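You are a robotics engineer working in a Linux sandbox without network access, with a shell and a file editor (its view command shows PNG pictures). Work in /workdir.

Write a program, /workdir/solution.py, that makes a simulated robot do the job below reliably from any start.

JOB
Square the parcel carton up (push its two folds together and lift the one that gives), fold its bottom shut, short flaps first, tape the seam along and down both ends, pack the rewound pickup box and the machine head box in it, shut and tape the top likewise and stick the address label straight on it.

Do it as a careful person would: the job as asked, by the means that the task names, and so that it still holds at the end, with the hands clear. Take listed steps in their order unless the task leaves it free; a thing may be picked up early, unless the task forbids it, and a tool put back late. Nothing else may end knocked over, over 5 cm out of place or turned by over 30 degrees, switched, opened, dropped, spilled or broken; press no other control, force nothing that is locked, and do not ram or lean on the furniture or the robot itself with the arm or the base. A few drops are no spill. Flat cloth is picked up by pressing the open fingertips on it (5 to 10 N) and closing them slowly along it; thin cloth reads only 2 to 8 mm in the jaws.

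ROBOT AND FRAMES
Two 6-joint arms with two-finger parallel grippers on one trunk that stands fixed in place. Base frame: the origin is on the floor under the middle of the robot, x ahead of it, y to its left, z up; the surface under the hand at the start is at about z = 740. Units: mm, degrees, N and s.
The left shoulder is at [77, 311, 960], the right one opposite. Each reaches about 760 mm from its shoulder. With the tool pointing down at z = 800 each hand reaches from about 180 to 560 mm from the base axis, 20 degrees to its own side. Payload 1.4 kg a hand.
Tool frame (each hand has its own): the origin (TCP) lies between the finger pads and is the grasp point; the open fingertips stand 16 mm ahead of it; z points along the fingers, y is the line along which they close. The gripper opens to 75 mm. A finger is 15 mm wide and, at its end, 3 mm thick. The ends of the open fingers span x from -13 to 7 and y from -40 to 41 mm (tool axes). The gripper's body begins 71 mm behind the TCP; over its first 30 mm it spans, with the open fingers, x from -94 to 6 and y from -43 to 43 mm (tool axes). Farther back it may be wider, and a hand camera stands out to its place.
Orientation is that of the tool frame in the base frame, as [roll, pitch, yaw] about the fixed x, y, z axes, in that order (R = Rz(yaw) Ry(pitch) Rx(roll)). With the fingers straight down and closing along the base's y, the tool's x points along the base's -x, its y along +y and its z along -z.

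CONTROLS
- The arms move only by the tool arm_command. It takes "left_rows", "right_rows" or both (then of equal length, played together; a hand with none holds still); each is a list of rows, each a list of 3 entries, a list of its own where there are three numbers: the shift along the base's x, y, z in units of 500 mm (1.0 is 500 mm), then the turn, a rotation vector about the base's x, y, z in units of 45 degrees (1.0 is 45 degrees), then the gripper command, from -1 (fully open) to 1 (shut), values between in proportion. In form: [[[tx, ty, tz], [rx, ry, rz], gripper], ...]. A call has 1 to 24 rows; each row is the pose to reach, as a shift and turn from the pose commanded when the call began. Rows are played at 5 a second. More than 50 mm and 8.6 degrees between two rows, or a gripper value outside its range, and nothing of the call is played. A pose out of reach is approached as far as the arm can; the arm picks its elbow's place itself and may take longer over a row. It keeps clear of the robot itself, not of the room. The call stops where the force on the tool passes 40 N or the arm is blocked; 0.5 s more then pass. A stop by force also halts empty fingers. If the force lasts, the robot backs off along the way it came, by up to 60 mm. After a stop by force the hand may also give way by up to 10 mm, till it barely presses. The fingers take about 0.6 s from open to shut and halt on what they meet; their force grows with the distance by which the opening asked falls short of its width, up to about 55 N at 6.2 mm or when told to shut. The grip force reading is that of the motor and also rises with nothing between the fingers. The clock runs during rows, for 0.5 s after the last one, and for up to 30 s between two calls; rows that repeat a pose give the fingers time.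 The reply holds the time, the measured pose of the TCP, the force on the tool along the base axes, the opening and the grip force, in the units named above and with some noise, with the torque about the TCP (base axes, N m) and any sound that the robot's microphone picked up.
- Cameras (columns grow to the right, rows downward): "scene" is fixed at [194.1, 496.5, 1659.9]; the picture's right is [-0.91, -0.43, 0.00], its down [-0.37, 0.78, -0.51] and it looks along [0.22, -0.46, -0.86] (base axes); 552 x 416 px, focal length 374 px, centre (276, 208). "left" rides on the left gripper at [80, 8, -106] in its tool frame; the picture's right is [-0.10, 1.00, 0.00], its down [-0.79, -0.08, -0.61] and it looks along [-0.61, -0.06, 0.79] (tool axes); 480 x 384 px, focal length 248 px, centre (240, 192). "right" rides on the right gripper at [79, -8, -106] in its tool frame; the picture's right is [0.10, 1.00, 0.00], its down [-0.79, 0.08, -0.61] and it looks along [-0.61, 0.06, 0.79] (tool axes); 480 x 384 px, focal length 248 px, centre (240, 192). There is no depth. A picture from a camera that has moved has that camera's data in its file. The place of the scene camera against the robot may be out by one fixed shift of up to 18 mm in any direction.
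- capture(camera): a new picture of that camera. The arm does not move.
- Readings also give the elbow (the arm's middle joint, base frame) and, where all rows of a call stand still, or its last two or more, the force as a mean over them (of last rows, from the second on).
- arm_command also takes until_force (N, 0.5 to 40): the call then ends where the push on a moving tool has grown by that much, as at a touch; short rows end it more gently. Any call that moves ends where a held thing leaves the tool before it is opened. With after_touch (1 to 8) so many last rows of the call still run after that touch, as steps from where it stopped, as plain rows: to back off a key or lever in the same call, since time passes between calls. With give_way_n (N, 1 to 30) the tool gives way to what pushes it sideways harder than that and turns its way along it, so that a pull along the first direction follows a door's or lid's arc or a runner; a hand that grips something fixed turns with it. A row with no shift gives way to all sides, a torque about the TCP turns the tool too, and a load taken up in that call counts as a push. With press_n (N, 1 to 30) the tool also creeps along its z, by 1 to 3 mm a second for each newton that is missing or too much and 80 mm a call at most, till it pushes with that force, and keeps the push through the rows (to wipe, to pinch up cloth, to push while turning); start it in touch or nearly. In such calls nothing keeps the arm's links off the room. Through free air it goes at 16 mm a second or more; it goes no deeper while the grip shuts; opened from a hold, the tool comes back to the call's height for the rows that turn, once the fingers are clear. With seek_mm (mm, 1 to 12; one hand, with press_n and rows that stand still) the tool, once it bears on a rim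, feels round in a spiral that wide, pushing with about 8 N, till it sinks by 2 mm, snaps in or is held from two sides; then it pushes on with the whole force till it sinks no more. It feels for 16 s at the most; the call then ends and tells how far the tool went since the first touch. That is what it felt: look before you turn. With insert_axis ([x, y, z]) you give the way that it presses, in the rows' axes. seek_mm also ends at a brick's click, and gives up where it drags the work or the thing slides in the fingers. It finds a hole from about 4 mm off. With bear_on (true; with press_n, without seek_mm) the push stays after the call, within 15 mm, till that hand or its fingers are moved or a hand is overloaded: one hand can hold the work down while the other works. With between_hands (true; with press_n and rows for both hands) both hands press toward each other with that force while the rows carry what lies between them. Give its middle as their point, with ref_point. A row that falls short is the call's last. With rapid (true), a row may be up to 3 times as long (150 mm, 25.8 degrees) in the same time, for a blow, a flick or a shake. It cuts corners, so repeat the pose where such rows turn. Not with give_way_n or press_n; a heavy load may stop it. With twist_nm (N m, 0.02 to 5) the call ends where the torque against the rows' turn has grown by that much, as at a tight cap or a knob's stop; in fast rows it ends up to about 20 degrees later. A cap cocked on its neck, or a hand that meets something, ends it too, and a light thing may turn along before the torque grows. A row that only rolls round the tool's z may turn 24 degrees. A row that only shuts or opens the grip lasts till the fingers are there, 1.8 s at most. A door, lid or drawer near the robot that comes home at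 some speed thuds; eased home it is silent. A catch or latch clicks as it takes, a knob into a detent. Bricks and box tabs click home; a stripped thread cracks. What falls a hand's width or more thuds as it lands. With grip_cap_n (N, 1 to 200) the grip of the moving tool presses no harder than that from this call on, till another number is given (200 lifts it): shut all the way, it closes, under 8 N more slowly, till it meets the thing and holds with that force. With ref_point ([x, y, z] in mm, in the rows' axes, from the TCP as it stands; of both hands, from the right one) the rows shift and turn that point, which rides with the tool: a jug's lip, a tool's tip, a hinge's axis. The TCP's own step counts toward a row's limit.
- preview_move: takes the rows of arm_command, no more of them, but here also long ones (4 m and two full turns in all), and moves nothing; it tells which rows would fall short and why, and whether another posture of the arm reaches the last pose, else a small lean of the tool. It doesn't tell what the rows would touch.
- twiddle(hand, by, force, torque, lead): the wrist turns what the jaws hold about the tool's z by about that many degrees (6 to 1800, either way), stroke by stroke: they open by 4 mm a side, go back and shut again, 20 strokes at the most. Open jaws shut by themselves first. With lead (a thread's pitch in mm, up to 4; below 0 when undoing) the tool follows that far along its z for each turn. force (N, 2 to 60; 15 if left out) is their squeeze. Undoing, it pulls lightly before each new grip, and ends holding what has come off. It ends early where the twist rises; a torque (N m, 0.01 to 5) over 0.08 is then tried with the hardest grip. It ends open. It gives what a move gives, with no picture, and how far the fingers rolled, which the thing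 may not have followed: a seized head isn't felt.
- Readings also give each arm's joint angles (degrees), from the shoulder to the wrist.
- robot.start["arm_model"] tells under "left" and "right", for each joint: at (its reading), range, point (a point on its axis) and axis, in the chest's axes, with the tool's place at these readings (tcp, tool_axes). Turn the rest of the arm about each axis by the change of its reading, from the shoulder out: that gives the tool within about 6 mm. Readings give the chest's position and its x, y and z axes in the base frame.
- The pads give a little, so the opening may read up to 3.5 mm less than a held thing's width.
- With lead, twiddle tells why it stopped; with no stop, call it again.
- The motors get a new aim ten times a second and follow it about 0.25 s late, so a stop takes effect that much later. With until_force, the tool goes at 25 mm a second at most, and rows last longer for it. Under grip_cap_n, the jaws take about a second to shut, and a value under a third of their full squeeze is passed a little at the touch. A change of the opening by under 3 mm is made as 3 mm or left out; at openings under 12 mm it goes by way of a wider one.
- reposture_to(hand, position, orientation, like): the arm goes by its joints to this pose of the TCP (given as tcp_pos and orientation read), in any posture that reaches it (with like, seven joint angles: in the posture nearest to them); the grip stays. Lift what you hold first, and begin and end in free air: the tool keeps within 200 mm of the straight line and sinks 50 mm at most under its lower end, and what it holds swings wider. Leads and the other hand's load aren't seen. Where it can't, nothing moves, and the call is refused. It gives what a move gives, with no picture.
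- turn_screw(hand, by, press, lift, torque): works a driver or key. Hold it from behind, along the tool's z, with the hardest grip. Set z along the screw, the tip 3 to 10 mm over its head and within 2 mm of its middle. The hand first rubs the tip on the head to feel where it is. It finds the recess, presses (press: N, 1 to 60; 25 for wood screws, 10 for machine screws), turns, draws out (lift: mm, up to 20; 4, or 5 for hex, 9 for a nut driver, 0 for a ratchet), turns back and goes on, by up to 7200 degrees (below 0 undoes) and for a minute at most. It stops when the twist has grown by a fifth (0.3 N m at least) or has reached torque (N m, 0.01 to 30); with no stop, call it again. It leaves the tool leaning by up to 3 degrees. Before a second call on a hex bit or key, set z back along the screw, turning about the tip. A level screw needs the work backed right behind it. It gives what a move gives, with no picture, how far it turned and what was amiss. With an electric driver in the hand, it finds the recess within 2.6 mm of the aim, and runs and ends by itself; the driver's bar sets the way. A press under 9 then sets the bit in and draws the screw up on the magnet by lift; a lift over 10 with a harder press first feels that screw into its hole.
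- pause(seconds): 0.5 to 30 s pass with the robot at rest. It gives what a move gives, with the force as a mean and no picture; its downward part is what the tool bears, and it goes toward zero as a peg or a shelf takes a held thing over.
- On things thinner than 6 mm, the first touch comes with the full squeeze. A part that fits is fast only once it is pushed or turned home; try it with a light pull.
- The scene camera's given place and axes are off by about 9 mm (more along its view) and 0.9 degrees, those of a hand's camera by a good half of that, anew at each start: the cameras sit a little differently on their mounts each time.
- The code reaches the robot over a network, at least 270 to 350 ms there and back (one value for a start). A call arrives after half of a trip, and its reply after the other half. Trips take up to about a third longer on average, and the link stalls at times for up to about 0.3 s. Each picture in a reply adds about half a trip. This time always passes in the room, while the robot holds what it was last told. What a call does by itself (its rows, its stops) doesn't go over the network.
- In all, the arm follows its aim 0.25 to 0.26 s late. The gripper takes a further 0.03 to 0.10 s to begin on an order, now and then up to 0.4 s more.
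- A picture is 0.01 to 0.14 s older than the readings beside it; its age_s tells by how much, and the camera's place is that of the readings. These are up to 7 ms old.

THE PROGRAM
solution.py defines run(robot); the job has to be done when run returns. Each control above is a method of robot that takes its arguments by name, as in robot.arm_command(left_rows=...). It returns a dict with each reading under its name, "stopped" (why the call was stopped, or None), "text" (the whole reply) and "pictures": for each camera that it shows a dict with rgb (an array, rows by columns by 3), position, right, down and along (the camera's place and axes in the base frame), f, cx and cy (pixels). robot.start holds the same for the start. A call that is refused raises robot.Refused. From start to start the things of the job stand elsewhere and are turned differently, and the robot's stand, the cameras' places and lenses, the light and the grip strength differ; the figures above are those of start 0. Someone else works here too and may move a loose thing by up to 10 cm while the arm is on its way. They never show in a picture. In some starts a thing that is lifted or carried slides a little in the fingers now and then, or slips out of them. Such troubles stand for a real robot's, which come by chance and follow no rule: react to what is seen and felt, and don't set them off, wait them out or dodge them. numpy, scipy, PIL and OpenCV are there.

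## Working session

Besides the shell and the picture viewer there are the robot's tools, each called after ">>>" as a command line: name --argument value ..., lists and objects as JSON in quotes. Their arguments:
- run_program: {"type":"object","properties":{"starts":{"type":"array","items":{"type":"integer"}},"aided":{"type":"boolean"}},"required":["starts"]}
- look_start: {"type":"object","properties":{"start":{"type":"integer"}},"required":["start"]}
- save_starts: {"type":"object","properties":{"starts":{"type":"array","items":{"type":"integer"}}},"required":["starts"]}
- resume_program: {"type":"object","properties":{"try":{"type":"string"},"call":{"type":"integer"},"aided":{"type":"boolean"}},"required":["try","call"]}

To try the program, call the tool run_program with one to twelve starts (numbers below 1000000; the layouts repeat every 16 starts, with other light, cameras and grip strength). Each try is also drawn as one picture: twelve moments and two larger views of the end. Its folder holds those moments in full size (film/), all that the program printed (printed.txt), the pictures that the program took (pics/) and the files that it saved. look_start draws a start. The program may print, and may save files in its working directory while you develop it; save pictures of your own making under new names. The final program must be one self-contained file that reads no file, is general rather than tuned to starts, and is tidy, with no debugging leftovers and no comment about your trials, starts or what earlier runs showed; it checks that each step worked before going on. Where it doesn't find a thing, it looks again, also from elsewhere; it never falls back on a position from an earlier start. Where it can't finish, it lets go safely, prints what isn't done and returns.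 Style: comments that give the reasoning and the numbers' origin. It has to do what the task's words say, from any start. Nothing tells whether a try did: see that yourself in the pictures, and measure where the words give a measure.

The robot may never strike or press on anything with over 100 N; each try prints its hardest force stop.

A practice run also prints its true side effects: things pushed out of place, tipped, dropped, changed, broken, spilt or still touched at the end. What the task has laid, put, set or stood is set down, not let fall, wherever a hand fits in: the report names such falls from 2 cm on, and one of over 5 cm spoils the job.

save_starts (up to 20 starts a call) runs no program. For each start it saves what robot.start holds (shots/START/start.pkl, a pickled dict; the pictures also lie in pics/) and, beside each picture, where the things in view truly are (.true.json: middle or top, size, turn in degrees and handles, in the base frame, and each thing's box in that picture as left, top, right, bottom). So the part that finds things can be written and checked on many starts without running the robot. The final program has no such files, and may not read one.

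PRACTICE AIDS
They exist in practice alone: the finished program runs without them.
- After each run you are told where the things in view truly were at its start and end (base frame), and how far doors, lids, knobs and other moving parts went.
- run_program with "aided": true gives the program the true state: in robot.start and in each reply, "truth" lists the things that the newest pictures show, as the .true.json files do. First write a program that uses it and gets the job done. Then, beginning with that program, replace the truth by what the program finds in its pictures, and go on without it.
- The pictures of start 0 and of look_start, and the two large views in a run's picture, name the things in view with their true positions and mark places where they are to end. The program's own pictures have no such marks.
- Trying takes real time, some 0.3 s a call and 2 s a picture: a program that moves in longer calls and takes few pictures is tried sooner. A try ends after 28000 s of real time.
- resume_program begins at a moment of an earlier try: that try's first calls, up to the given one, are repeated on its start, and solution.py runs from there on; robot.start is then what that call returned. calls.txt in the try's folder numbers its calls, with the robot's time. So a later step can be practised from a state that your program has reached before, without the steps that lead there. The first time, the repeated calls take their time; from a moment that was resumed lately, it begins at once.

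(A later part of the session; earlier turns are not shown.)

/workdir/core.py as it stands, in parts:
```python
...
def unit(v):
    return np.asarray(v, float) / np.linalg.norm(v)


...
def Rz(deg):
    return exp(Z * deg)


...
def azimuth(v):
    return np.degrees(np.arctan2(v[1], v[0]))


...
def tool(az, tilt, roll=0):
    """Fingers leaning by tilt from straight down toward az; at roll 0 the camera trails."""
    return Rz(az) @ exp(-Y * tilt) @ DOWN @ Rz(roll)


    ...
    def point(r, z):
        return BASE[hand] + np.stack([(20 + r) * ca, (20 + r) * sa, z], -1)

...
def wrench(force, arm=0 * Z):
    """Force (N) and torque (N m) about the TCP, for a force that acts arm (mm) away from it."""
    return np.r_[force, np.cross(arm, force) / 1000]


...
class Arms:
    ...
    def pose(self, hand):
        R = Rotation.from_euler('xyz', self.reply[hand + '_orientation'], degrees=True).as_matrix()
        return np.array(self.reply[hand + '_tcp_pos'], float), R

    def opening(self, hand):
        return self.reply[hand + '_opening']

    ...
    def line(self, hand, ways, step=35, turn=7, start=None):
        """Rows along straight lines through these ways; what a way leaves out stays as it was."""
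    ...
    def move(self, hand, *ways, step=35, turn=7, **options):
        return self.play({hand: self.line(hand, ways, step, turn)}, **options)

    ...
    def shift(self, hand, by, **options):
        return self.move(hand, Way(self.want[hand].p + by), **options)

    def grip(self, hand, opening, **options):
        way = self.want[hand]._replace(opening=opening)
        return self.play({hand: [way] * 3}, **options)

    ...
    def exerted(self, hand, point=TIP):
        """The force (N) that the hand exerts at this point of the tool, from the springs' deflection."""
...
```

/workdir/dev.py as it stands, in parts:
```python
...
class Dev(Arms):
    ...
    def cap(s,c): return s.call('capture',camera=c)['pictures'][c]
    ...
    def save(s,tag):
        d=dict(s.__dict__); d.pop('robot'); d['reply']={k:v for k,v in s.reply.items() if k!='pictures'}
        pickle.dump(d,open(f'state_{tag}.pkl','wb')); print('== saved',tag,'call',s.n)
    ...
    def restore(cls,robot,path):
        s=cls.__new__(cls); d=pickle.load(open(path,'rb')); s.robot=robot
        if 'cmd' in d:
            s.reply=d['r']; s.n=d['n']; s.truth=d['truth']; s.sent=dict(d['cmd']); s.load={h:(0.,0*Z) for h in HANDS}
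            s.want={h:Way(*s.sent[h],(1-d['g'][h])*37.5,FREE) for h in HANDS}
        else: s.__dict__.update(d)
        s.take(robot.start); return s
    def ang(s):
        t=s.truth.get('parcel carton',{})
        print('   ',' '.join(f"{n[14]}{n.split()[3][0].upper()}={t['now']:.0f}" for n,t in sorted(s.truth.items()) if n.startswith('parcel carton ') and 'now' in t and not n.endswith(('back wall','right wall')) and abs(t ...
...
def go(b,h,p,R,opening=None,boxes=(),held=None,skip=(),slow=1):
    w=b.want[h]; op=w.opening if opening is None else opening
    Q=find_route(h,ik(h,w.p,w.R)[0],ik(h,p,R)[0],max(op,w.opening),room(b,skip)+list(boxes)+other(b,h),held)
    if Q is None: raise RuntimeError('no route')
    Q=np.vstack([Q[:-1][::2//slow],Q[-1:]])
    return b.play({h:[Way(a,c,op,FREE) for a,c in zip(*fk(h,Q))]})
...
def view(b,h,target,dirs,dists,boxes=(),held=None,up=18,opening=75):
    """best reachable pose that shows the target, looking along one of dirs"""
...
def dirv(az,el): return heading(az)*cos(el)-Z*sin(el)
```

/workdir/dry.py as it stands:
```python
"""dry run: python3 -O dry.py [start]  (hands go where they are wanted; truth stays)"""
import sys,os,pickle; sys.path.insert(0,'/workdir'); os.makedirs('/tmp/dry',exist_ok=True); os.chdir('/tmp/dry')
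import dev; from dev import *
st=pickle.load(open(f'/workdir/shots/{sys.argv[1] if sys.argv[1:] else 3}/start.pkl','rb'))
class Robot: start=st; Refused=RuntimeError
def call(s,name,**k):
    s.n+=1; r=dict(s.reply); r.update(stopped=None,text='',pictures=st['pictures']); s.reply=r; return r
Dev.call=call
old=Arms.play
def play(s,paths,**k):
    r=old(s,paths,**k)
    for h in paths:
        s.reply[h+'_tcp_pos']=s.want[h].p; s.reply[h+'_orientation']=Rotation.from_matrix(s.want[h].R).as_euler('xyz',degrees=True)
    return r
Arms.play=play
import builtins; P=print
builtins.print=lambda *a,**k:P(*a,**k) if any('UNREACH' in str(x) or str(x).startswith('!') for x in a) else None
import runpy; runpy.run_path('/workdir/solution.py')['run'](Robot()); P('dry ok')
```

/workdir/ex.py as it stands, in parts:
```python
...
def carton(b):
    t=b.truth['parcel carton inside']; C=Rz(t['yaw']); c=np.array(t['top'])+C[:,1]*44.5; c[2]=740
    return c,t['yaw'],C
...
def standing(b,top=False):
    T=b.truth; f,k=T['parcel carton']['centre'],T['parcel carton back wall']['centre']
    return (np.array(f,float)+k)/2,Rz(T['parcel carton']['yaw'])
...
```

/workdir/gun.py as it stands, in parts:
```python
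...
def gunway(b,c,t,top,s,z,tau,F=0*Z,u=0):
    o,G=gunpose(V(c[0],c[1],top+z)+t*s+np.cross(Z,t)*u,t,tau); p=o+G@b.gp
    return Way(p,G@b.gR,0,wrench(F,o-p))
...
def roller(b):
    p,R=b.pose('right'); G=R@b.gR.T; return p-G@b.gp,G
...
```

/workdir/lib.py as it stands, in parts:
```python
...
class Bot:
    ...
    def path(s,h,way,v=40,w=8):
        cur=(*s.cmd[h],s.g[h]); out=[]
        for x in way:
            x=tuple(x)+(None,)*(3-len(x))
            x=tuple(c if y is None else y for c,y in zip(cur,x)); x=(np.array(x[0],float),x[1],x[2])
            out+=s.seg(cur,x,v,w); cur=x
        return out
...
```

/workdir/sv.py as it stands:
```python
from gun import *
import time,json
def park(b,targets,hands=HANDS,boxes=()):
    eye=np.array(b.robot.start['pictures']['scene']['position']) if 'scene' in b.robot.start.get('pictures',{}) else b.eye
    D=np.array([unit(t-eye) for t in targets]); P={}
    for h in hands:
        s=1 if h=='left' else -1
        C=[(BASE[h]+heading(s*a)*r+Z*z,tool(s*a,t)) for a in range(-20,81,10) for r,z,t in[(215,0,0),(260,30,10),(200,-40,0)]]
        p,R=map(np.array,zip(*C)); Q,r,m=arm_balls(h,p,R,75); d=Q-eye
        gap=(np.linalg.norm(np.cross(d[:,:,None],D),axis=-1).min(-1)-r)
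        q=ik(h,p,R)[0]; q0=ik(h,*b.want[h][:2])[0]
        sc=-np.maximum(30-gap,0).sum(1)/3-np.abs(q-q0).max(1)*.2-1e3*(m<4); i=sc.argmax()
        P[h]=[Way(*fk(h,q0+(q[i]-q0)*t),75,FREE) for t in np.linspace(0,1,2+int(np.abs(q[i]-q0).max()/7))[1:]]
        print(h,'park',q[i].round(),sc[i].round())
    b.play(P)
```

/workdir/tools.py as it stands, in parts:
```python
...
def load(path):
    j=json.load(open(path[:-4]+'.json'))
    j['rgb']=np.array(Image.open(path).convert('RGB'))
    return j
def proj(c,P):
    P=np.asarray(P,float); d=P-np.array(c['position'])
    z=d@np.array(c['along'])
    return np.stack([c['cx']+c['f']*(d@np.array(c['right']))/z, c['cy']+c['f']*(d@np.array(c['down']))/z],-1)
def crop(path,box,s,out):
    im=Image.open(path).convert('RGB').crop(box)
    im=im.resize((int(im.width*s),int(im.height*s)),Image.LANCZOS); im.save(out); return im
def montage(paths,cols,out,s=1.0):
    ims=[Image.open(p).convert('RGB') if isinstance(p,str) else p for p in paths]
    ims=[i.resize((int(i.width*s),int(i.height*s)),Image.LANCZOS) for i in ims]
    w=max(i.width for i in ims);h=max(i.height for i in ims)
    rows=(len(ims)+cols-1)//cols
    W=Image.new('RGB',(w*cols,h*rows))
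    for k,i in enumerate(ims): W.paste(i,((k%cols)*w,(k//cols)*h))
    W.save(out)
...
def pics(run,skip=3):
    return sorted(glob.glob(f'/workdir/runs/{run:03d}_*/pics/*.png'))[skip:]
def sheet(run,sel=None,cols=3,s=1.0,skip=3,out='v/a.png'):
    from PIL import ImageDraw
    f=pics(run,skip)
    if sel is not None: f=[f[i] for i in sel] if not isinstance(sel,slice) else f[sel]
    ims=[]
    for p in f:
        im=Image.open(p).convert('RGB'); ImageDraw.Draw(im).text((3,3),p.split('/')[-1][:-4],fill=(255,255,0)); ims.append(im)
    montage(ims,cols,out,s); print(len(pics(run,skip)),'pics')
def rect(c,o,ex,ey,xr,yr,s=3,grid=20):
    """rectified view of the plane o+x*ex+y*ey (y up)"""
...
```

>>> resume_program --try "runs/055_start3" --call 242 --aided true

```text
start 3: the program ran to its end; ended at 505 s after 26 calls; force stops 0; side effects: parcel label feed is still touched; parcel label is still touched; picture: runs/058_start3/film.png
truly, at the start (base frame, mm): parcel carton middle [375.0, -42.0, 742.0], turned -99.0 degrees; rewound pickup box middle [441.0, 300.0, 772.0], turned 10.0 degrees; parcel carton inside top [331.0, -35.0, 818.0], turned -99.0 degrees; machine head box middle [458.0, 211.0, 769.0], turned 10.0 degrees; address label middle [602.0, 283.0, 827.0], turned -80.0 degrees; parcel carton front bottom flap middle [288.0, -28.0, 742.0], turned to 0.0 degrees (shut 90.0, open 0.0); parcel carton left bottom flap middle [297.0, 6.0, 748.0], turned to 0.0 degrees (shut 90.0, open 0.0); parcel carton left wall middle [381.0, -7.0, 748.0], turned to 2.0 degrees (shut 90.0, open 0.0); parcel carton back bottom flap middle [264.0, -176.0, 751.0], turned to 0.0 degrees (shut 90.0, open 0.0); parcel carton back wall middle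 [352.0, -190.0, 751.0], turned to 178.0 degrees (shut 90.0, open 0.0); parcel carton front top flap middle [463.0, -56.0, 742.0], turned to 0.0 degrees (shut 90.0, open 0.0); parcel carton left top flap middle [465.0, -20.0, 748.0], turned to 0.0 degrees (shut 90.0, open 0.0); parcel carton back top flap middle [439.0, -204.0, 751.0], turned to 0.0 degrees (shut 90.0, open 0.0); olive work board middle [536.0, 271.0, 746.0], turned -80.0 degrees; label feeder middle [628.0, 288.0, 789.0], turned -80.0 degrees; red tape gun middle [434.0, -450.0, 769.0], turned -22.0 degrees
truly, at the end (base frame, mm): parcel carton middle [309.0, -230.0, 866.0], turned -87.0 degrees; rewound pickup box middle [394.0, 296.0, 772.0], turned 7.0 degrees; parcel carton inside top [386.0, -225.0, 911.0], turned -87.0 degrees; machine head box middle [402.0, 206.0, 769.0], turned 7.0 degrees; address label middle [482.0, 264.0, 868.0], turned -85.0 degrees; label feeder middle [483.0, 265.0, 817.0], turned -84.0 degrees; olive work board middle [536.0, 271.0, 746.0], turned -80.0 degrees; parcel carton left wall middle [379.0, -115.0, 866.0], turned to 89.1 degrees (shut 90.0, open 0.0); parcel carton left top flap middle [379.0, -115.0, 782.0], turned to 0.5 degrees (shut 90.0, open 0.0); parcel carton back bottom flap middle [425.0, -225.0, 917.0], turned to 89.6 degrees (shut 90.0, open 0.0); parcel carton front bottom flap middle [347.0, -228.0, 918.0], turned to 89.3 degrees (shut 90.0, open 0.0); parcel carton right bottom flap middle [391.0, -300.0, 913.0], turned to 89.7 degrees (shut 90.0, open 0.0); parcel carton front top flap middle [310.0, -230.0, 778.0], turned to 1.3 degrees (shut 90.0, open 0.0); carton leaflet middle [738.0, -174.0, 873.0], turned -94.0 degrees
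truly, parts that move: parcel carton front bottom flap turns from 90 (shut) to 0 (open) degrees: 0 at the start, 0 to 89.3 on the way, 89.3 at the end; parcel carton left bottom flap turns from 90 (shut) to 0 (open) degrees: 0 at the start, 0 to 89.7 on the way, 89.7 at the end; parcel carton left wall turns from 90 (shut) to 0 (open) degrees: 2 at the start, 2 to 89.1 on the way, 89.1 at the end; parcel carton back bottom flap turns from 90 (shut) to 0 (open) degrees: 0 at the start, 0 to 89.6 on the way, 89.6 at the end; parcel carton back wall turns from 90 (shut) to 0 (open) degrees: 178 at the start, 90.9 to 178 on the way, 90.9 at the end; parcel carton front top flap turns from 90 (shut) to 0 (open) degrees: 0 at the start, 0 to 1.3 on the way, 1.3 at the end; parcel carton left top flap turns from 90 (shut) to 0 (open) degrees: 0 at the start, 0 to 0.5 on the way, 0.5 at the end; parcel carton back top flap turns from 90 (shut) to 0 (open) degrees: 0 at the start, -0.3 to 0 on the way, -0.3 at the end
view right 16.0 45.0
[-14.8  45.8 125.1 -58.9  24.   80.7]
#252 t481 l [567. 277. 829.] e [-1.3  0.2  2.4] [-0.  -0.4  0.3] F [ 2.3  0.6 -1.2] op 40.0 m 29.0
== saved at call 252
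#254 t483 l [564. 275. 834.] e [-4.1 -1.4  7.5] [-0.9 -1.7  2.5] F [ 9.1  1.9 -4.1] op 6.4 m 29.0
{'name': 'address label', 'centre': [598.0, 282.0, 850.0], 'size': [76.0, 114.0, 0.0], 'yaw': -79.0, 'tilt': 38, 'foot_top_z': [827.0, 872.0]}
#256 t486 l [558. 274. 836.] e [7.  0.4 1.4] [-1.5 -1.9  0.7] F [-6.  -2.1  1.4] op 6.4 m 28.0
{'name': 'address label', 'centre': [592.0, 283.0, 851.0], 'size': [76.0, 114.0, 0.0], 'yaw': -81.0, 'tilt': 40, 'foot_top_z': [827.0, 874.0]}
#258 t488 l [539. 272. 837.] e [ 5.8  2.1 -6.4] [-1.6 -0.5 -0.2] F [-9.9 -2.7  3.8] op 6.6 m 27.0
{'name': 'address label', 'centre': [573.0, 281.0, 851.0], 'size': [76.0, 114.0, 0.0], 'yaw': -82.0, 'tilt': 41, 'foot_top_z': [827.0, 876.0]}
#260 t490 l [518. 268. 837.] e [  1.9   1.1 -13.8] [-1.9  1.2 -0.6] F [-9.3 -2.1  5. ] op 6.8 m 27.0
{'name': 'address label', 'centre': [552.0, 276.0, 852.0], 'size': [76.0, 114.0, 0.0], 'yaw': -82.0, 'tilt': 42, 'foot_top_z': [827.0, 876.0]}
#262 t492 l [497. 262. 837.] e [ -0.8  -0.7 -21.9] [-2.2  2.5 -0.6] F [-9.5 -2.1  6.4] op 7.0 m 27.0
{'name': 'address label', 'centre': [532.0, 271.0, 851.0], 'size': [76.0, 114.0, 0.0], 'yaw': -82.0, 'tilt': 42, 'foot_top_z': [827.0, 876.0]}
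#265 t495 l [447. 256. 892.] e [-21.8  -1.8 -66.5] [-1.5 12.7 -2. ] F [-7.2 -1.5 14.4] op 3.2 m 31.0
{'name': 'address label', 'centre': [483.0, 264.0, 868.0], 'size': [76.0, 114.0, 0.0], 'yaw': -85.0, 'tilt': 29, 'foot_top_z': [834.0, 903.0]}
== saved held call 265
view right 24.0 45.0
```

```bash
cd /workdir; python3 -c "
from tools import *
f=pics(58,0); print([x.split('/')[-1] for x in f])
sheet(58,[0,1,2,3,4,5,9,10,11] if len(f)<15 else [1,2,3,4,5,9,10,11,12],3,0.9,skip=0)"
```

```text
['302_right.png', '304_scene.png', '307_right.png', '310_left.png', '312_left.png', '315_left.png', '317_left.png', '319_left.png', '321_left.png', '323_left.png', '325_left.png', '326_scene.png', '329_right.png']
13 pics
```

View /workdir/v/a.png

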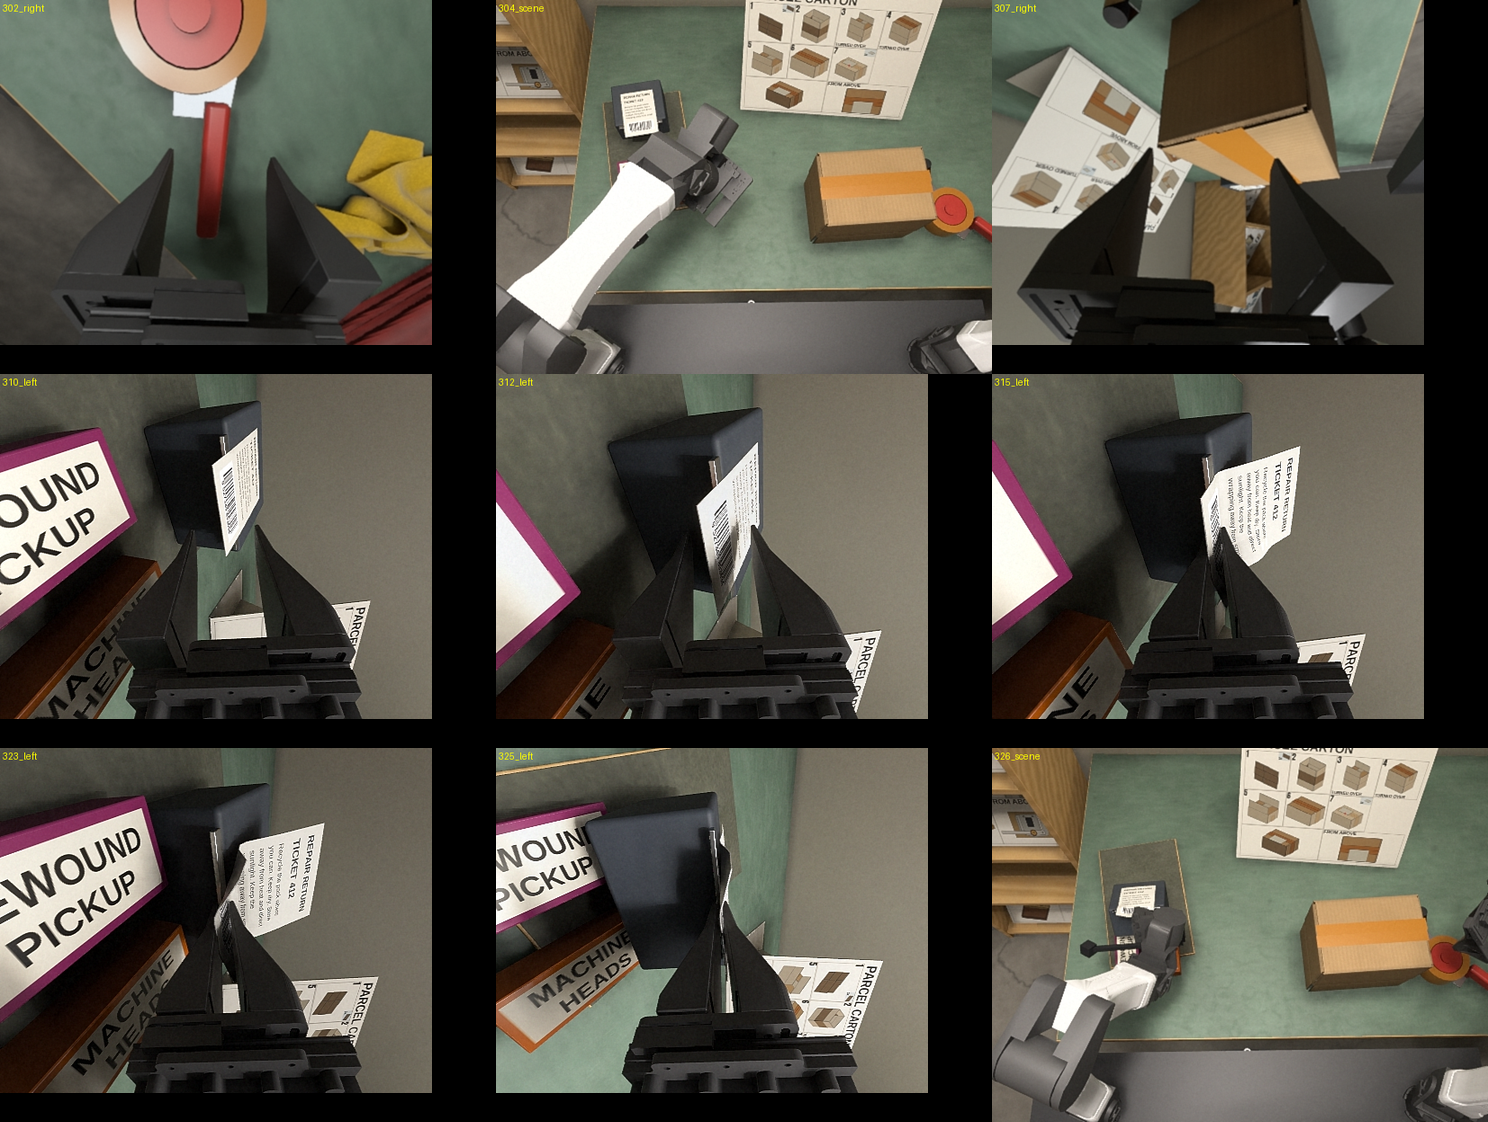

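```bash
cd /workdir; python3 -c "
from tools import *
from PIL import ImageEnhance
a=Image.open('runs/058_start3/pics/307_right.png').convert('RGB').crop((170,0,400,220)).resize((575,550),Image.LANCZOS); a=a.point(lambda v:int(255*(v/255)**.55))
b=Image.open('runs/058_start3/pics/310_left.png').convert('RGB').crop((150,20,330,220)).resize((495,550),Image.LANCZOS); b=b.point(lambda v:int(255*(v/255)**.7))
c=Image.open('runs/058_start3/pics/329_right.png').convert('RGB')
montage([a,b,c],3,'v/a.png')"
```

```text
(no output)
```

View /workdir/v/a.png

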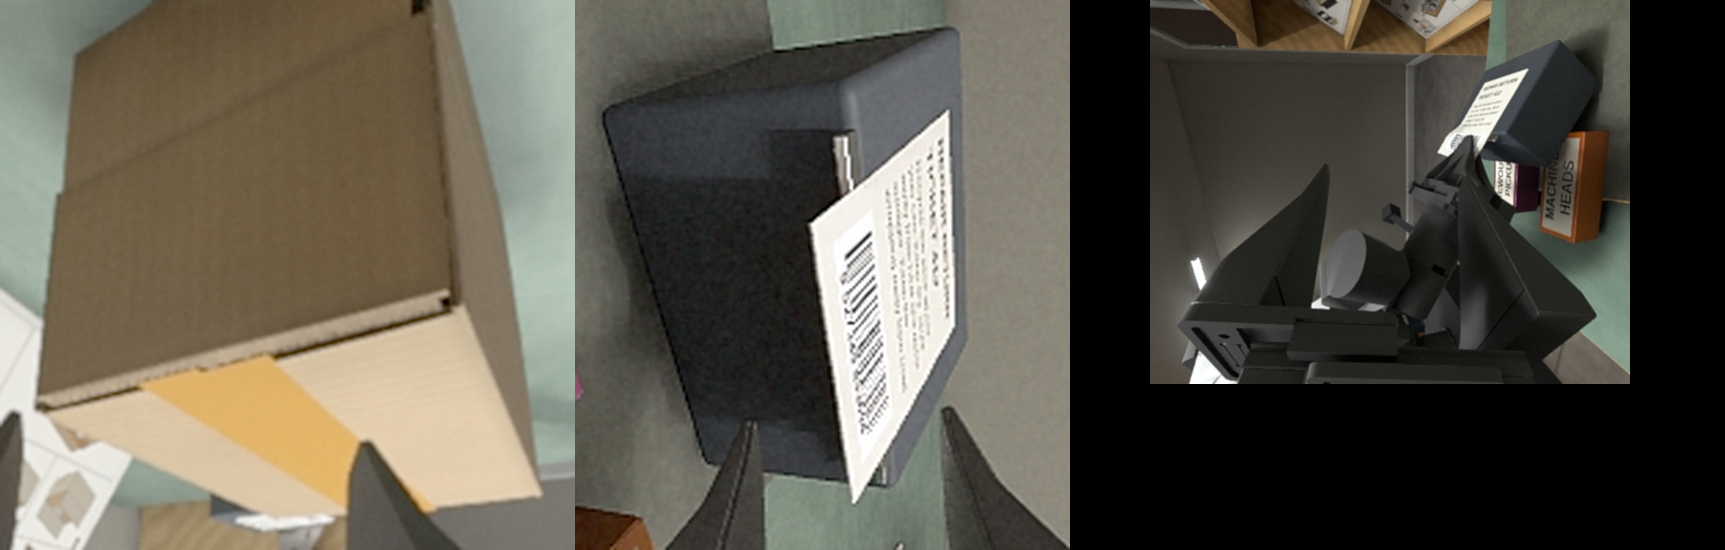

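```bash
cd /workdir; for r in 048 049 050 051; do echo "## $r"; cut -c1-150 runs/${r}_start3/printed.txt | head -24; done; cat runs/049_start3/solution.py | tail -12; grep -l . runs/00[2-9]*/pics/*right.png | head -0; ls pics v
```

```text
## 048
near roller s,u,z [-158.    -1.2  -44.5] tau 80 F [-0.4  0.2  0.4]    bB=90 bT=-3 fB=89 fT=4 lB=90 lW=89 rB=90 [306, -193, 866] -89.0 90
== saved wall call 177
touch roller s,u,z [-121.8   -4.2  -45.7] tau 80 F [-2.3  2.9  2.4]    bB=90 bT=-3 fB=89 fT=4 lB=90 lW=89 rB=90 [306, -193, 866] -89.0 90
up roller s,u,z [-121.8   -0.5   -7.9] tau 80 F [-1.7  3.   1.8]    bB=90 bT=-3 fB=89 fT=4 lB=90 lW=89 rB=90 [306, -193, 866] -89.0 90
corner roller s,u,z [-123.5   32.7  -12.8] tau 59 F [-1.3  3.2  1.2]    bB=90 bT=-3 fB=89 fT=4 lB=90 lW=89 rB=90 [306, -193, 866] -89.0 90
== saved corner call 186
top roller s,u,z [-108.5   35.6   10.2] tau 50 F [-0.5  5.3 -2.3]    bB=90 bT=-3 fB=89 fT=3 lB=90 lW=89 rB=90 [306, -190, 866] -90.0 90
== saved top call 189
## 049
  #190 NOTE None ['heard: rip']
slack roller s,u,z [-104.    -3.9   15.3] tau 70 F [-1.6  0.5  1.3]    bB=90 bT=-3 fB=89 fT=3 lB=90 lW=89 rB=90 [306, -190, 866] -90.0 90
40 roller s,u,z [-105.3   -3.9   38.4] tau 75 F [-2.4  0.7  2.2]    bB=90 bT=-3 fB=89 fT=3 lB=90 lW=89 rB=90 [306, -190, 866] -90.0 90
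70 roller s,u,z [-104.3   -2.8   70.5] tau 80 F [-1.   0.3  0.6]    bB=90 bT=-3 fB=89 fT=3 lB=90 lW=89 rB=90 [306, -190, 866] -90.0 90
  #199 NOTE None ['heard: snap']
100 roller s,u,z [-105.    -2.8   98.5] tau 84 F [-1.5  0.3  1.4]    bB=90 bT=-3 fB=89 fT=3 lB=90 lW=89 rB=90 [306, -190, 866] -90.0 90
away roller s,u,z [-199.1   -1.3   60. ] tau 85 F [-0.5  0.1  0.4]    bB=90 bT=-3 fB=89 fT=3 lB=90 lW=89 rB=90 [306, -190, 866] -90.0 90
## 050
  #190 NOTE None ['heard: rip']
  #191 NOTE None ['heard: snap']
released e[-1.1 -0.2 -8.9] F[-0.7  1.7  2.1]    bB=78 bT=-3 fB=77 lB=89 lW=89 rB=89 [299, -189, 866] -87.0 90
view left -12.0 69.0
  UNREACHABLE left 26 27 [-40.  59.  14.  96. -39. 117.] -8.0
above roller s,u,z [-62.6  -0.9  39. ] tau 59 F [-2.4  1.2  1.5]    bB=78 fB=77 lB=89 lW=89 rB=89 [299, -189, 866] -87.0 90
== saved free call 199
0 roller s,u,z [-40.4 -11.6  28.3] tau 60 F [-3.6  1.4 -1.7]    bB=78 fB=77 lB=89 lW=89 rB=89 [300, -189, 866] -87.0 90
1 roller s,u,z [-18.  -10.1  27.7] tau 60 F [-6.1  3.6 -1. ]    bB=79 fB=77 lB=89 lW=89 rB=89 [300, -189, 866] -87.0 90
  #206 NOTE None ['right hand out of reach, approached as far as the arm can: row 6 (row 6: the arm would meet the other arm; short by 6.0 mm and 1.0 
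Traceback (most recent call last):
  File "solution.py", line 13, in run
    b.move(h,W(s,13,60,-Z*F),W(s+25,13,60,-Z*F+t*F*.5),step=6); S(F)
    ~~~~~~^^^^^^^^^^^^^^^^^^^^^^^^^^^^^^^^^^^^^^^^^^^^^^^^^^^^
  File "/workdir/core.py", line 363, in move
    return self.play({hand: self.line(hand, ways, step, turn)}, **options)
           ~~~~~~~~~^^^^^^^^^^^^^^^^^^^^^^^^^^^^^^^^^^^^^^^^^^^^^^^^^^^^^^
  File "/workdir/dev.py", line 22, in play
    if r and s.strict: raise RuntimeError(r)
                       ^^^^^^^^^^^^^^^^^^^^^
## 051
#179 wall (-124, -60, 80, 1.5) at [-123.1   -2.3  -59.7] tau 80 F [1.4 0.9 0.9]
#180 wall (-124, -40, 80, 1.5) at [-122.9   -2.   -41.3] tau 80 F [1.5 2.3 2.5]
#181 wall (-124, -20, 80, 1.5) at [-123.     1.2  -20.9] tau 80 F [1.4 2.1 2.2]
#182 wall (-124, 0, 80, 1.5) at [-118.8   -0.5    1. ] tau 81 F [1.1 2.  1.8]
over roller s,u,z [-108.9    0.7   16.6] tau 70 F [-0.5  0.   0.7]    bB=90 bT=-3 fB=89 fT=4 lB=90 lW=89 rB=90 [306, -193, 866] -89.0 90
== saved over call 185
  #186 NOTE None ['heard: rip']
#186 top (-108, 11, 70, 2) at [-115.7    4.8    8.1] tau 69 F [ 0.5  0.1 -1.3]
#187 top (-90, 11, 70, 2) at [-111.3    6.8    9.4] tau 67 F [ 2.5  1.4 -0.7]
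  #188 NOTE None ['heard: rip']
#188 top (-70, 11, 70, 2) at [-54.8  -5.9  11.9] tau 72 F [ 1.1  1.9 -1.5]
#189 top (-50, 11, 70, 2) at [-42.9  -3.2  12.3] tau 71 F [ 0.9  1.9 -2.1]
top roller s,u,z [-42.9  -3.2  12.3] tau 71 F [-1.9  0.8 -2.1]    bB=90 bT=-3 fB=89 fT=4 lB=90 lW=89 rB=90 [306, -193, 866] -89.0 90
== saved top call 191
released e[ 0.8  2.3 -2.8] F[-0.1 -0.1  0.3]    bB=90 bT=-3 fB=89 lB=90 lW=89 rB=90 [308, -193, 866] -89.0 90
view left 29.0 54.0
free roller s,u,z [-42.1  -3.3  12.5] tau 71 F [-1.7  0.8 -2.2]    bB=90 bT=-3 fB=89 lB=90 lW=89 rB=90 [308, -193, 866] -89.0 90
== saved free call 197
  #198 NOTE None ['heard: rip']
#198 free (-30, 11, 65, 3) at [-26.7  -3.2  13.5] tau 66 F [ 1.2  2.  -3.4]    bB=90 bT=-3 fB=89 lB=90 lW=89 rB=90 [309, -193, 866] -89.0 90
  #200 NOTE None ['right hand out of reach, approached as far as the arm can: row 4 (row 4: the arm would meet the other arm; short by 5.0 mm and 1.0 
Traceback (most recent call last):
import sys; sys.path.insert(0,'/workdir')
from gun import *
def run(robot):
    b=Dev.restore(robot,'/workdir/runs/048_start3/state_top.pkl'); b.verbose=False; h='right'
    c,C=standing(b); t=-C[:,0]; top=919
    W=lambda *a,**k:gunway(b,c,t,top,*a,**k); S=lambda tag:gunsay(b,c,t,top,tag)
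    b.move(h,W(-105,15,70,0*Z),step=8); S('slack')
    b.move(h,W(-105,40,75,0*Z),step=8); S('40')
    b.move(h,W(-105,70,80,0*Z),step=8); S('70')
    b.move(h,W(-105,100,85,0*Z),step=8); S('100')
    b.move(h,W(-200,60,85,0*Z),step=10); S('away')
pics:

v:
a.png
b.png
c.png
sol047.py
x.png
```

```bash
cd /workdir; for r in 3 4 5 6 14 15 16 17 18; do python3 -c "
from tools import *
print($r,[x.split('/')[-1][:-4] for x in pics($r,0)])"; done; python3 -c "
from tools import *
print([x.split('/')[-1][:-4] for x in pics(47,0)])
print([x.split('/')[-1][:-4] for x in pics(53,0)])
print([x.split('/')[-1][:-4] for x in pics(52,0)])
"
```

```text
3 ['000_left', '000_right', '000_scene', '003_right', '005_right', '008_right', '011_left', '013_left', '016_left']
4 ['000_left', '000_right', '000_scene', '004_left', '006_left', '010_left', '012_left', '015_right', '017_right', '019_right', '024_right', '028_left', '029_scene']
5 ['030_scene', '033_scene', '035_left', '038_left', '040_left', '043_left']
6 ['000_left', '000_right', '000_scene', '007_scene', '009_left', '011_right', '014_scene', '016_scene', '018_scene']
14 ['000_left', '000_right', '000_scene', '006_right', '011_left', '012_scene', '013_right', '015_left']
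15 ['017_left', '020_left', '022_left', '024_left', '027_left', '029_left', '030_scene', '032_left', '033_scene']
16 ['018_left', '020_left', '023_left', '025_left', '028_left', '030_left', '033_left']
17 ['018_left', '023_left', '025_left', '027_left', '030_left', '032_left', '036_left']
18 ['018_left', '024_left', '027_left', '029_left', '033_left']
['166_scene', '172_scene', '174_scene', '176_scene', '178_scene', '180_scene', '182_scene', '187_scene', '191_scene', '194_scene', '197_scene', '208_scene', '209_right', '212_right', '216_scene', '217_right']
['264_left', '268_scene', '269_left', '271_scene', '273_scene', '275_scene', '276_scene', '277_left', '279_left', '281_left', '283_left', '285_left', '287_left', '289_left', '291_scene', '292_left', '294_right', '295_scene']
['249_left', '251_scene', '252_left', '254_scene', '256_scene', '258_scene', '260_scene', '261_scene', '262_left']
```

```bash
cd /workdir; python3 -c "
from tools import *
a=Image.open('runs/047_start3/pics/209_right.png').convert('RGB')
b=Image.open('runs/003_start3/pics/005_right.png').convert('RGB')
c=Image.open('runs/053_start3/pics/279_left.png').convert('RGB')
d=Image.open('runs/003_start3/pics/008_right.png').convert('RGB')
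e=Image.open('runs/014_start3/pics/011_left.png').convert('RGB')
f=Image.open('runs/014_start3/pics/015_left.png').convert('RGB')
montage([a,b,c,d,e,f],3,'v/a.png')"
```

```text
(no output)
```

View /workdir/v/a.png

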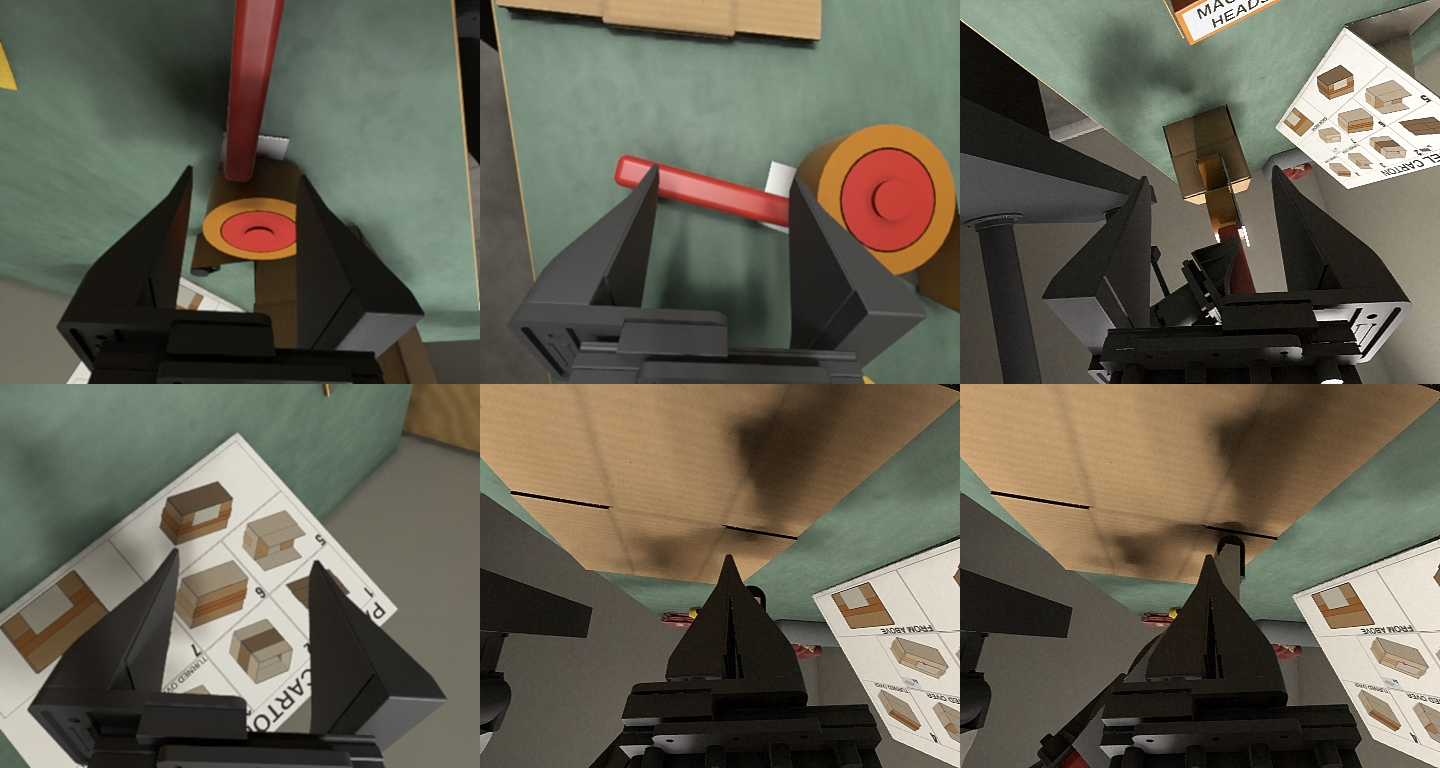

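```bash
cd /workdir; python3 -c "
from tools import *
import glob
best=[]
for f in glob.glob('runs/*/pics/*.png'):
    r=int(f[5:8])
    if r>43 and r!=54: continue
    if 'scene' in f: continue
    try: c=json.load(open(f[:-4]+'.json'))
    except: continue
    g=np.array([434,-450,769.]) if r!=54 else None
    if g is None: continue
    d=g-np.array(c['position']); z=d@np.array(c['along'])
    if z<50: continue
    uv=proj(c,g+np.array([[60,-40,0],[130,-100,0]]))
    if (uv>20).all() and (uv[:,0]<460).all() and (uv[:,1]<230).all(): best.append((round(np.linalg.norm(d)),f))
print(sorted(best)[:12])
"
```

```text
[(273, 'runs/002_start3/pics/007_right.png'), (312, 'runs/003_start3/pics/003_right.png'), (316, 'runs/002_start3/pics/003_right.png'), (533, 'runs/009_start3/pics/026_left.png'), (540, 'runs/017_start3/pics/027_left.png'), (540, 'runs/017_start3/pics/030_left.png'), (540, 'runs/017_start3/pics/032_left.png'), (540, 'runs/017_start3/pics/036_left.png'), (541, 'runs/017_start3/pics/023_left.png'), (541, 'runs/017_start3/pics/025_left.png'), (542, 'runs/016_start3/pics/020_left.png'), (542, 'runs/016_start3/pics/023_left.png')]
```

```bash
cd /workdir; python3 -c "
from tools import *
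from core import Rz
out=[]
for f in ['runs/002_start3/pics/007_right.png','runs/003_start3/pics/003_right.png']:
    c=load(f); G=Rz(-22)
    out.append(rect(c,(434,-450,795),G[:,0],G[:,1],(-170,180),(-90,90),s=3.4,grid=0).point(lambda v:int(255*(v/255)**.7)))
montage(out,1,'v/a.png')"
```

```text
(no output)
```

View /workdir/v/a.png

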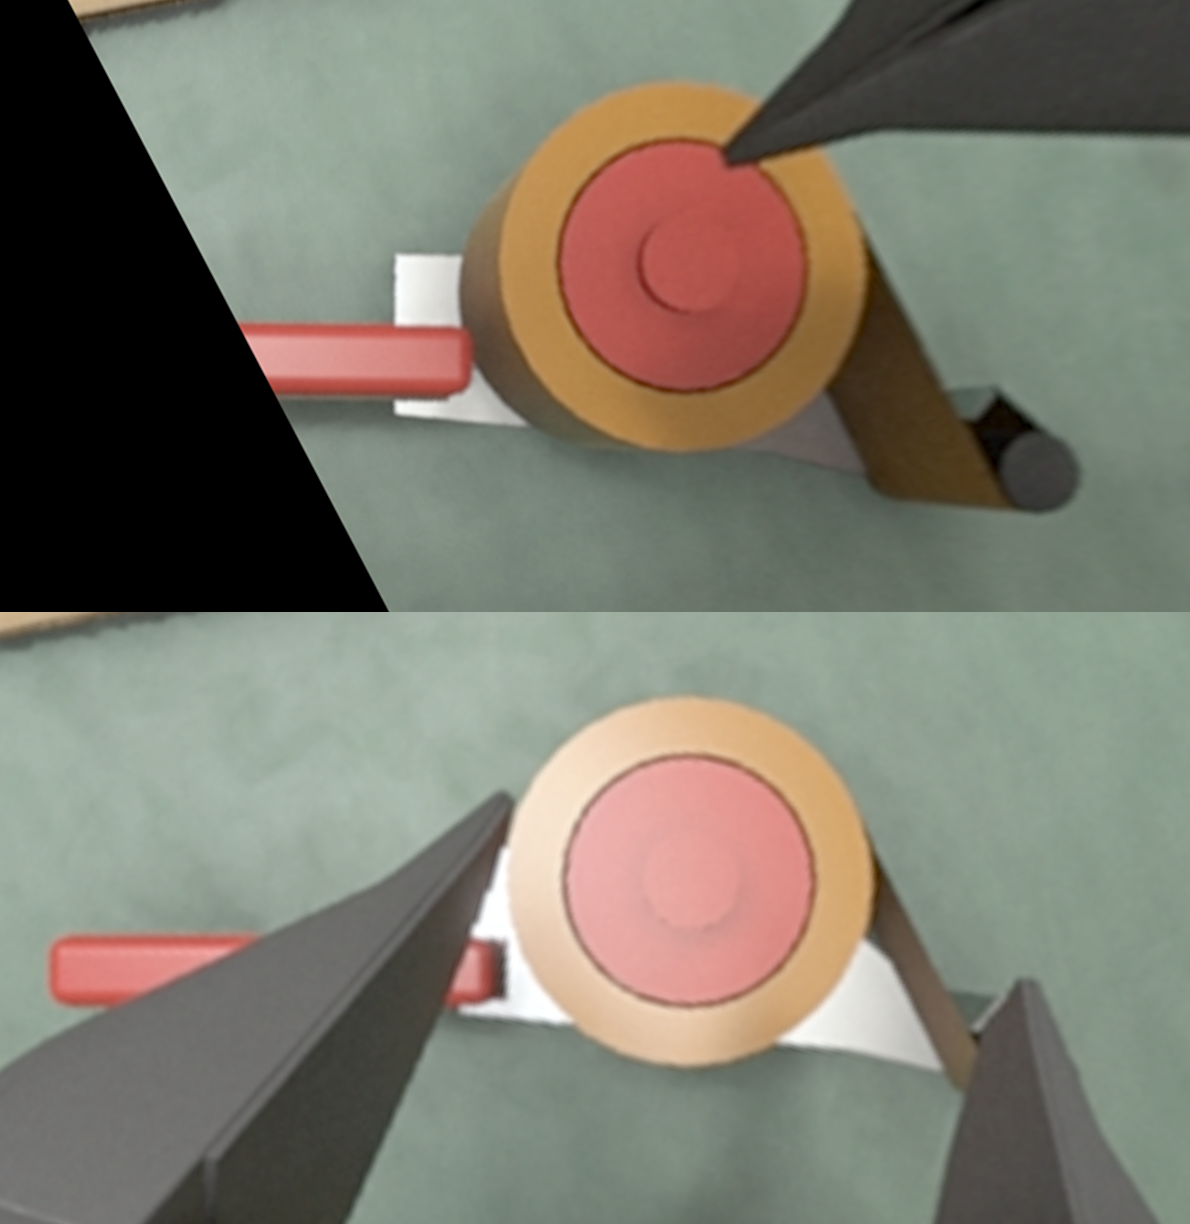

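```bash
cd /workdir
cat > solution.py <<'EOF'
import sys; sys.path.insert(0,'/workdir')
from gun import *
def run(robot):
    b=Dev.restore(robot,'/workdir/runs/048_start3/state_wall.pkl'); b.verbose=False; h='right'
    c,C=standing(b); t=-C[:,0]; top=919
    W=lambda *a,**k:gunway(b,c,t,top,*a,**k)
    L0=b.want['left']; heard=[]
    def step(*ways):
        rows=b.line(h,ways,step=8,turn=5)
        b.play({h:rows,'left':[L0._replace(push=L0.push+wrench(-w.push[:3]*V(1,1,0),L0.R@TIP)) for w in rows]})
        if 'rip' in b.reply['text']: heard.append(1)
        o,G=roller(b); d=o-V(c[0],c[1],top); u=np.cross(Z,t); F=b.exerted(h,-b.gp@b.gR)
        print(f'#{b.n}',V(d@t,d@u,d[2]),'tau',round(np.degrees(np.arctan2(-G[2,0],-G[:,0]@t))),'F',V(F@t,F@u,F[2]))
    for tau,N in (80,5),(90,3),(90,6),(105,3),(105,6),(120,5):
        print(tau,N)
        step(W(-145,-55,tau)); step(W(-124,-55,tau),W(-124,-55,tau,t*N)); step(W(-124,-35,tau,t*N+Z),W(-124,-18,tau,t*N+Z))
        if heard: break
        step(W(-124,-18,tau),W(-145,-18,tau))
        if heard: break
    b.cap('scene'); b.ang(); b.save('wall')
EOF
python3 -O dry.py
```

```text
dry ok
```

>>> resume_program --try "runs/048_start3" --call 177 --aided true

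```text
start 3: the program ran to its end; ended at 368 s after 4 calls; force stops 0; side effects: parcel back bottom is still touched; parcel front bottom is still touched; tape gun is still touched; picture: runs/059_start3/film.png
truly, at the start (base frame, mm): parcel carton middle [375.0, -42.0, 742.0], turned -99.0 degrees; rewound pickup box middle [441.0, 300.0, 772.0], turned 10.0 degrees; parcel carton inside top [331.0, -35.0, 818.0], turned -99.0 degrees; machine head box middle [458.0, 211.0, 769.0], turned 10.0 degrees; address label middle [602.0, 283.0, 827.0], turned -80.0 degrees; parcel carton front bottom flap middle [288.0, -28.0, 742.0], turned to 0.0 degrees (shut 90.0, open 0.0); parcel carton left bottom flap middle [297.0, 6.0, 748.0], turned to 0.0 degrees (shut 90.0, open 0.0); parcel carton left wall middle [381.0, -7.0, 748.0], turned to 2.0 degrees (shut 90.0, open 0.0); parcel carton back bottom flap middle [264.0, -176.0, 751.0], turned to 0.0 degrees (shut 90.0, open 0.0); parcel carton back wall middle [352.0, -190.0, 751.0], turned to 178.0 degrees (shut 90.0, open 0.0); parcel carton front top flap middle [463.0, -56.0, 742.0], turned to 0.0 degrees (shut 90.0, open 0.0); parcel carton left top flap middle [465.0, -20.0, 748.0], turned to 0.0 degrees (shut 90.0, open 0.0); parcel carton back top flap middle [439.0, -204.0, 751.0], turned to 0.0 degrees (shut 90.0, open 0.0); olive work board middle [536.0, 271.0, 746.0], turned -80.0 degrees; label feeder middle [628.0, 288.0, 789.0], turned -80.0 degrees; red tape gun middle [434.0, -450.0, 769.0], turned -22.0 degrees
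truly, at the end (base frame, mm): parcel carton middle [306.0, -193.0, 866.0], turned -89.0 degrees; rewound pickup box middle [441.0, 300.0, 772.0], turned 10.0 degrees; parcel carton inside top [383.0, -192.0, 911.0], turned -89.0 degrees; machine head box middle [458.0, 211.0, 769.0], turned 10.0 degrees; address label middle [602.0, 283.0, 827.0], turned -80.0 degrees; parcel carton left bottom flap middle [382.0, -120.0, 913.0], turned to 90.0 degrees (shut 90.0, open 0.0); parcel carton back bottom flap middle [422.0, -194.0, 917.0], turned to 90.3 degrees (shut 90.0, open 0.0); parcel carton left wall middle [382.0, -82.0, 866.0], turned to 89.1 degrees (shut 90.0, open 0.0); red tape gun middle [387.0, -345.0, 1054.0], turned -63.0 degrees; parcel carton front bottom flap middle [345.0, -193.0, 917.0], turned to 89.4 degrees (shut 90.0, open 0.0); parcel carton back wall middle [460.0, -194.0, 866.0], turned to 90.9 degrees (shut 90.0, open 0.0); parcel carton right bottom flap middle [384.0, -267.0, 913.0], turned to 90.0 degrees (shut 90.0, open 0.0); parcel carton left top flap middle [382.0, -82.0, 781.0], turned to 0.6 degrees (shut 90.0, open 0.0); parcel carton right wall middle [384.0, -305.0, 866.0], turned to 89.1 degrees (shut 90.0, open 0.0); parcel carton front top flap middle [309.0, -193.0, 778.0], turned to 4.3 degrees (shut 90.0, open 0.0); carton leaflet middle [738.0, -174.0, 873.0], turned -94.0 degrees
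truly, parts that move: parcel carton front bottom flap turns from 90 (shut) to 0 (open) degrees: 0 at the start, 0 to 89.4 on the way, 89.4 at the end; parcel carton left bottom flap turns from 90 (shut) to 0 (open) degrees: 0 at the start, 0 to 90 on the way, 90 at the end; parcel carton left wall turns from 90 (shut) to 0 (open) degrees: 2 at the start, 2 to 89.1 on the way, 89.1 at the end; parcel carton back bottom flap turns from 90 (shut) to 0 (open) degrees: 0 at the start, 0 to 90.3 on the way, 90.3 at the end; parcel carton back wall turns from 90 (shut) to 0 (open) degrees: 178 at the start, 90.9 to 178 on the way, 90.9 at the end; parcel carton front top flap turns from 90 (shut) to 0 (open) degrees: 0 at the start, 0 to 4.5 on the way, 4.3 at the end; parcel carton left top flap turns from 90 (shut) to 0 (open) degrees: 0 at the start, 0 to 0.6 on the way, 0.6 at the end; parcel carton back top flap turns from 90 (shut) to 0 (open) degrees: 0 at the start, 0 to 0 on the way, 0 at the end
80 5
#178 [-147.    -0.6  -54.6] tau 80 F [0.1 0.2 0.1]
  #179 NOTE None ['heard: rip']
#179 [-120.2   -3.2  -55.1] tau 81 F [4.7 1.7 1.7]
  #180 NOTE None ['heard: rip']
#180 [-120.1   -6.4  -14.9] tau 81 F [4.8 1.4 1.9]
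    bB=90 bT=-3 fB=89 fT=4 lB=90 lW=89 rB=90 [306, -193, 866] -89.0 90
== saved wall call 181
```

```bash
cd /workdir
cat > solution.py <<'EOF'
import sys; sys.path.insert(0,'/workdir')
from sq import *
def run(robot):
    b=Dev.restore(robot,'/workdir/runs/055_start3/state_gundown.pkl'); b.verbose=False
    b.move('left',Way(V(330,120,1000),tool(-40,20)),turn=7)
    b.cap('scene'); c,C=standing(b); t=-C[:,0]; top=919; CB=[Box(c-Z*37,C,(230,160,180))]
    L=b.truth['address label']; F=b.truth['label feeder']; l=np.array(L['centre'],float); d=unit((np.array(F['centre'])-l)*V(1,1,0)); edge=l-d*57
    def S(tag,*cams):
        for k in cams: b.cap(k)
        x=b.truth['address label']; print(tag,b.pose('left')[0],b.exerted('left'),b.opening('left'),x['centre'],x['yaw'],x['tilt'],x['foot_top_z'])
    h='left'; R=max([tool(azimuth(d),72,r) for r in(90,-90)],key=lambda r:ik(h,edge,r)[1]); p=edge+d*14-R@TIP
    go(b,h,p-R[:,2]*50,R,30,CB); b.move(h,Way(p),step=12); S('at',h)
    b.grip(h,0); S('shut',h)
    for k in range(3): b.shift(h,-d*10+Z*15,step=6); S('peel',h)
    b.shift(h,-d*30+Z*90,step=15); S('held',h,'scene'); b.save('held')
    R=max([tool(azimuth(-t),70,r) for r in(90,-90)],key=lambda r:ik(h,c+t*50+Z*55,r)[1]); tip=V(c[0],c[1],top)+t*43+np.cross(Z,t)*33
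    go(b,h,tip+Z*75-R@TIP,R,0,CB)
    p2,R2=view(b,'right',tip-t*40,[dirv(a,e) for e in(25,35,15) for a in(60,45,75)],[260,300,350],CB); go(b,'right',p2,R2,75,CB)
    S('over',h,'right'); b.save('over')
    for z in 45,25,6: b.move(h,Way(tip+Z*z-R@TIP),step=6); S(z,'right')
    b.grip(h,14); S('open','right',h)
    b.shift(h,t*25,step=6); S('out','right'); b.shift(h,t*30+Z*60); S('away','right','scene'); b.save('laid')
EOF
python3 -O dry.py
```

```text
dry ok
```

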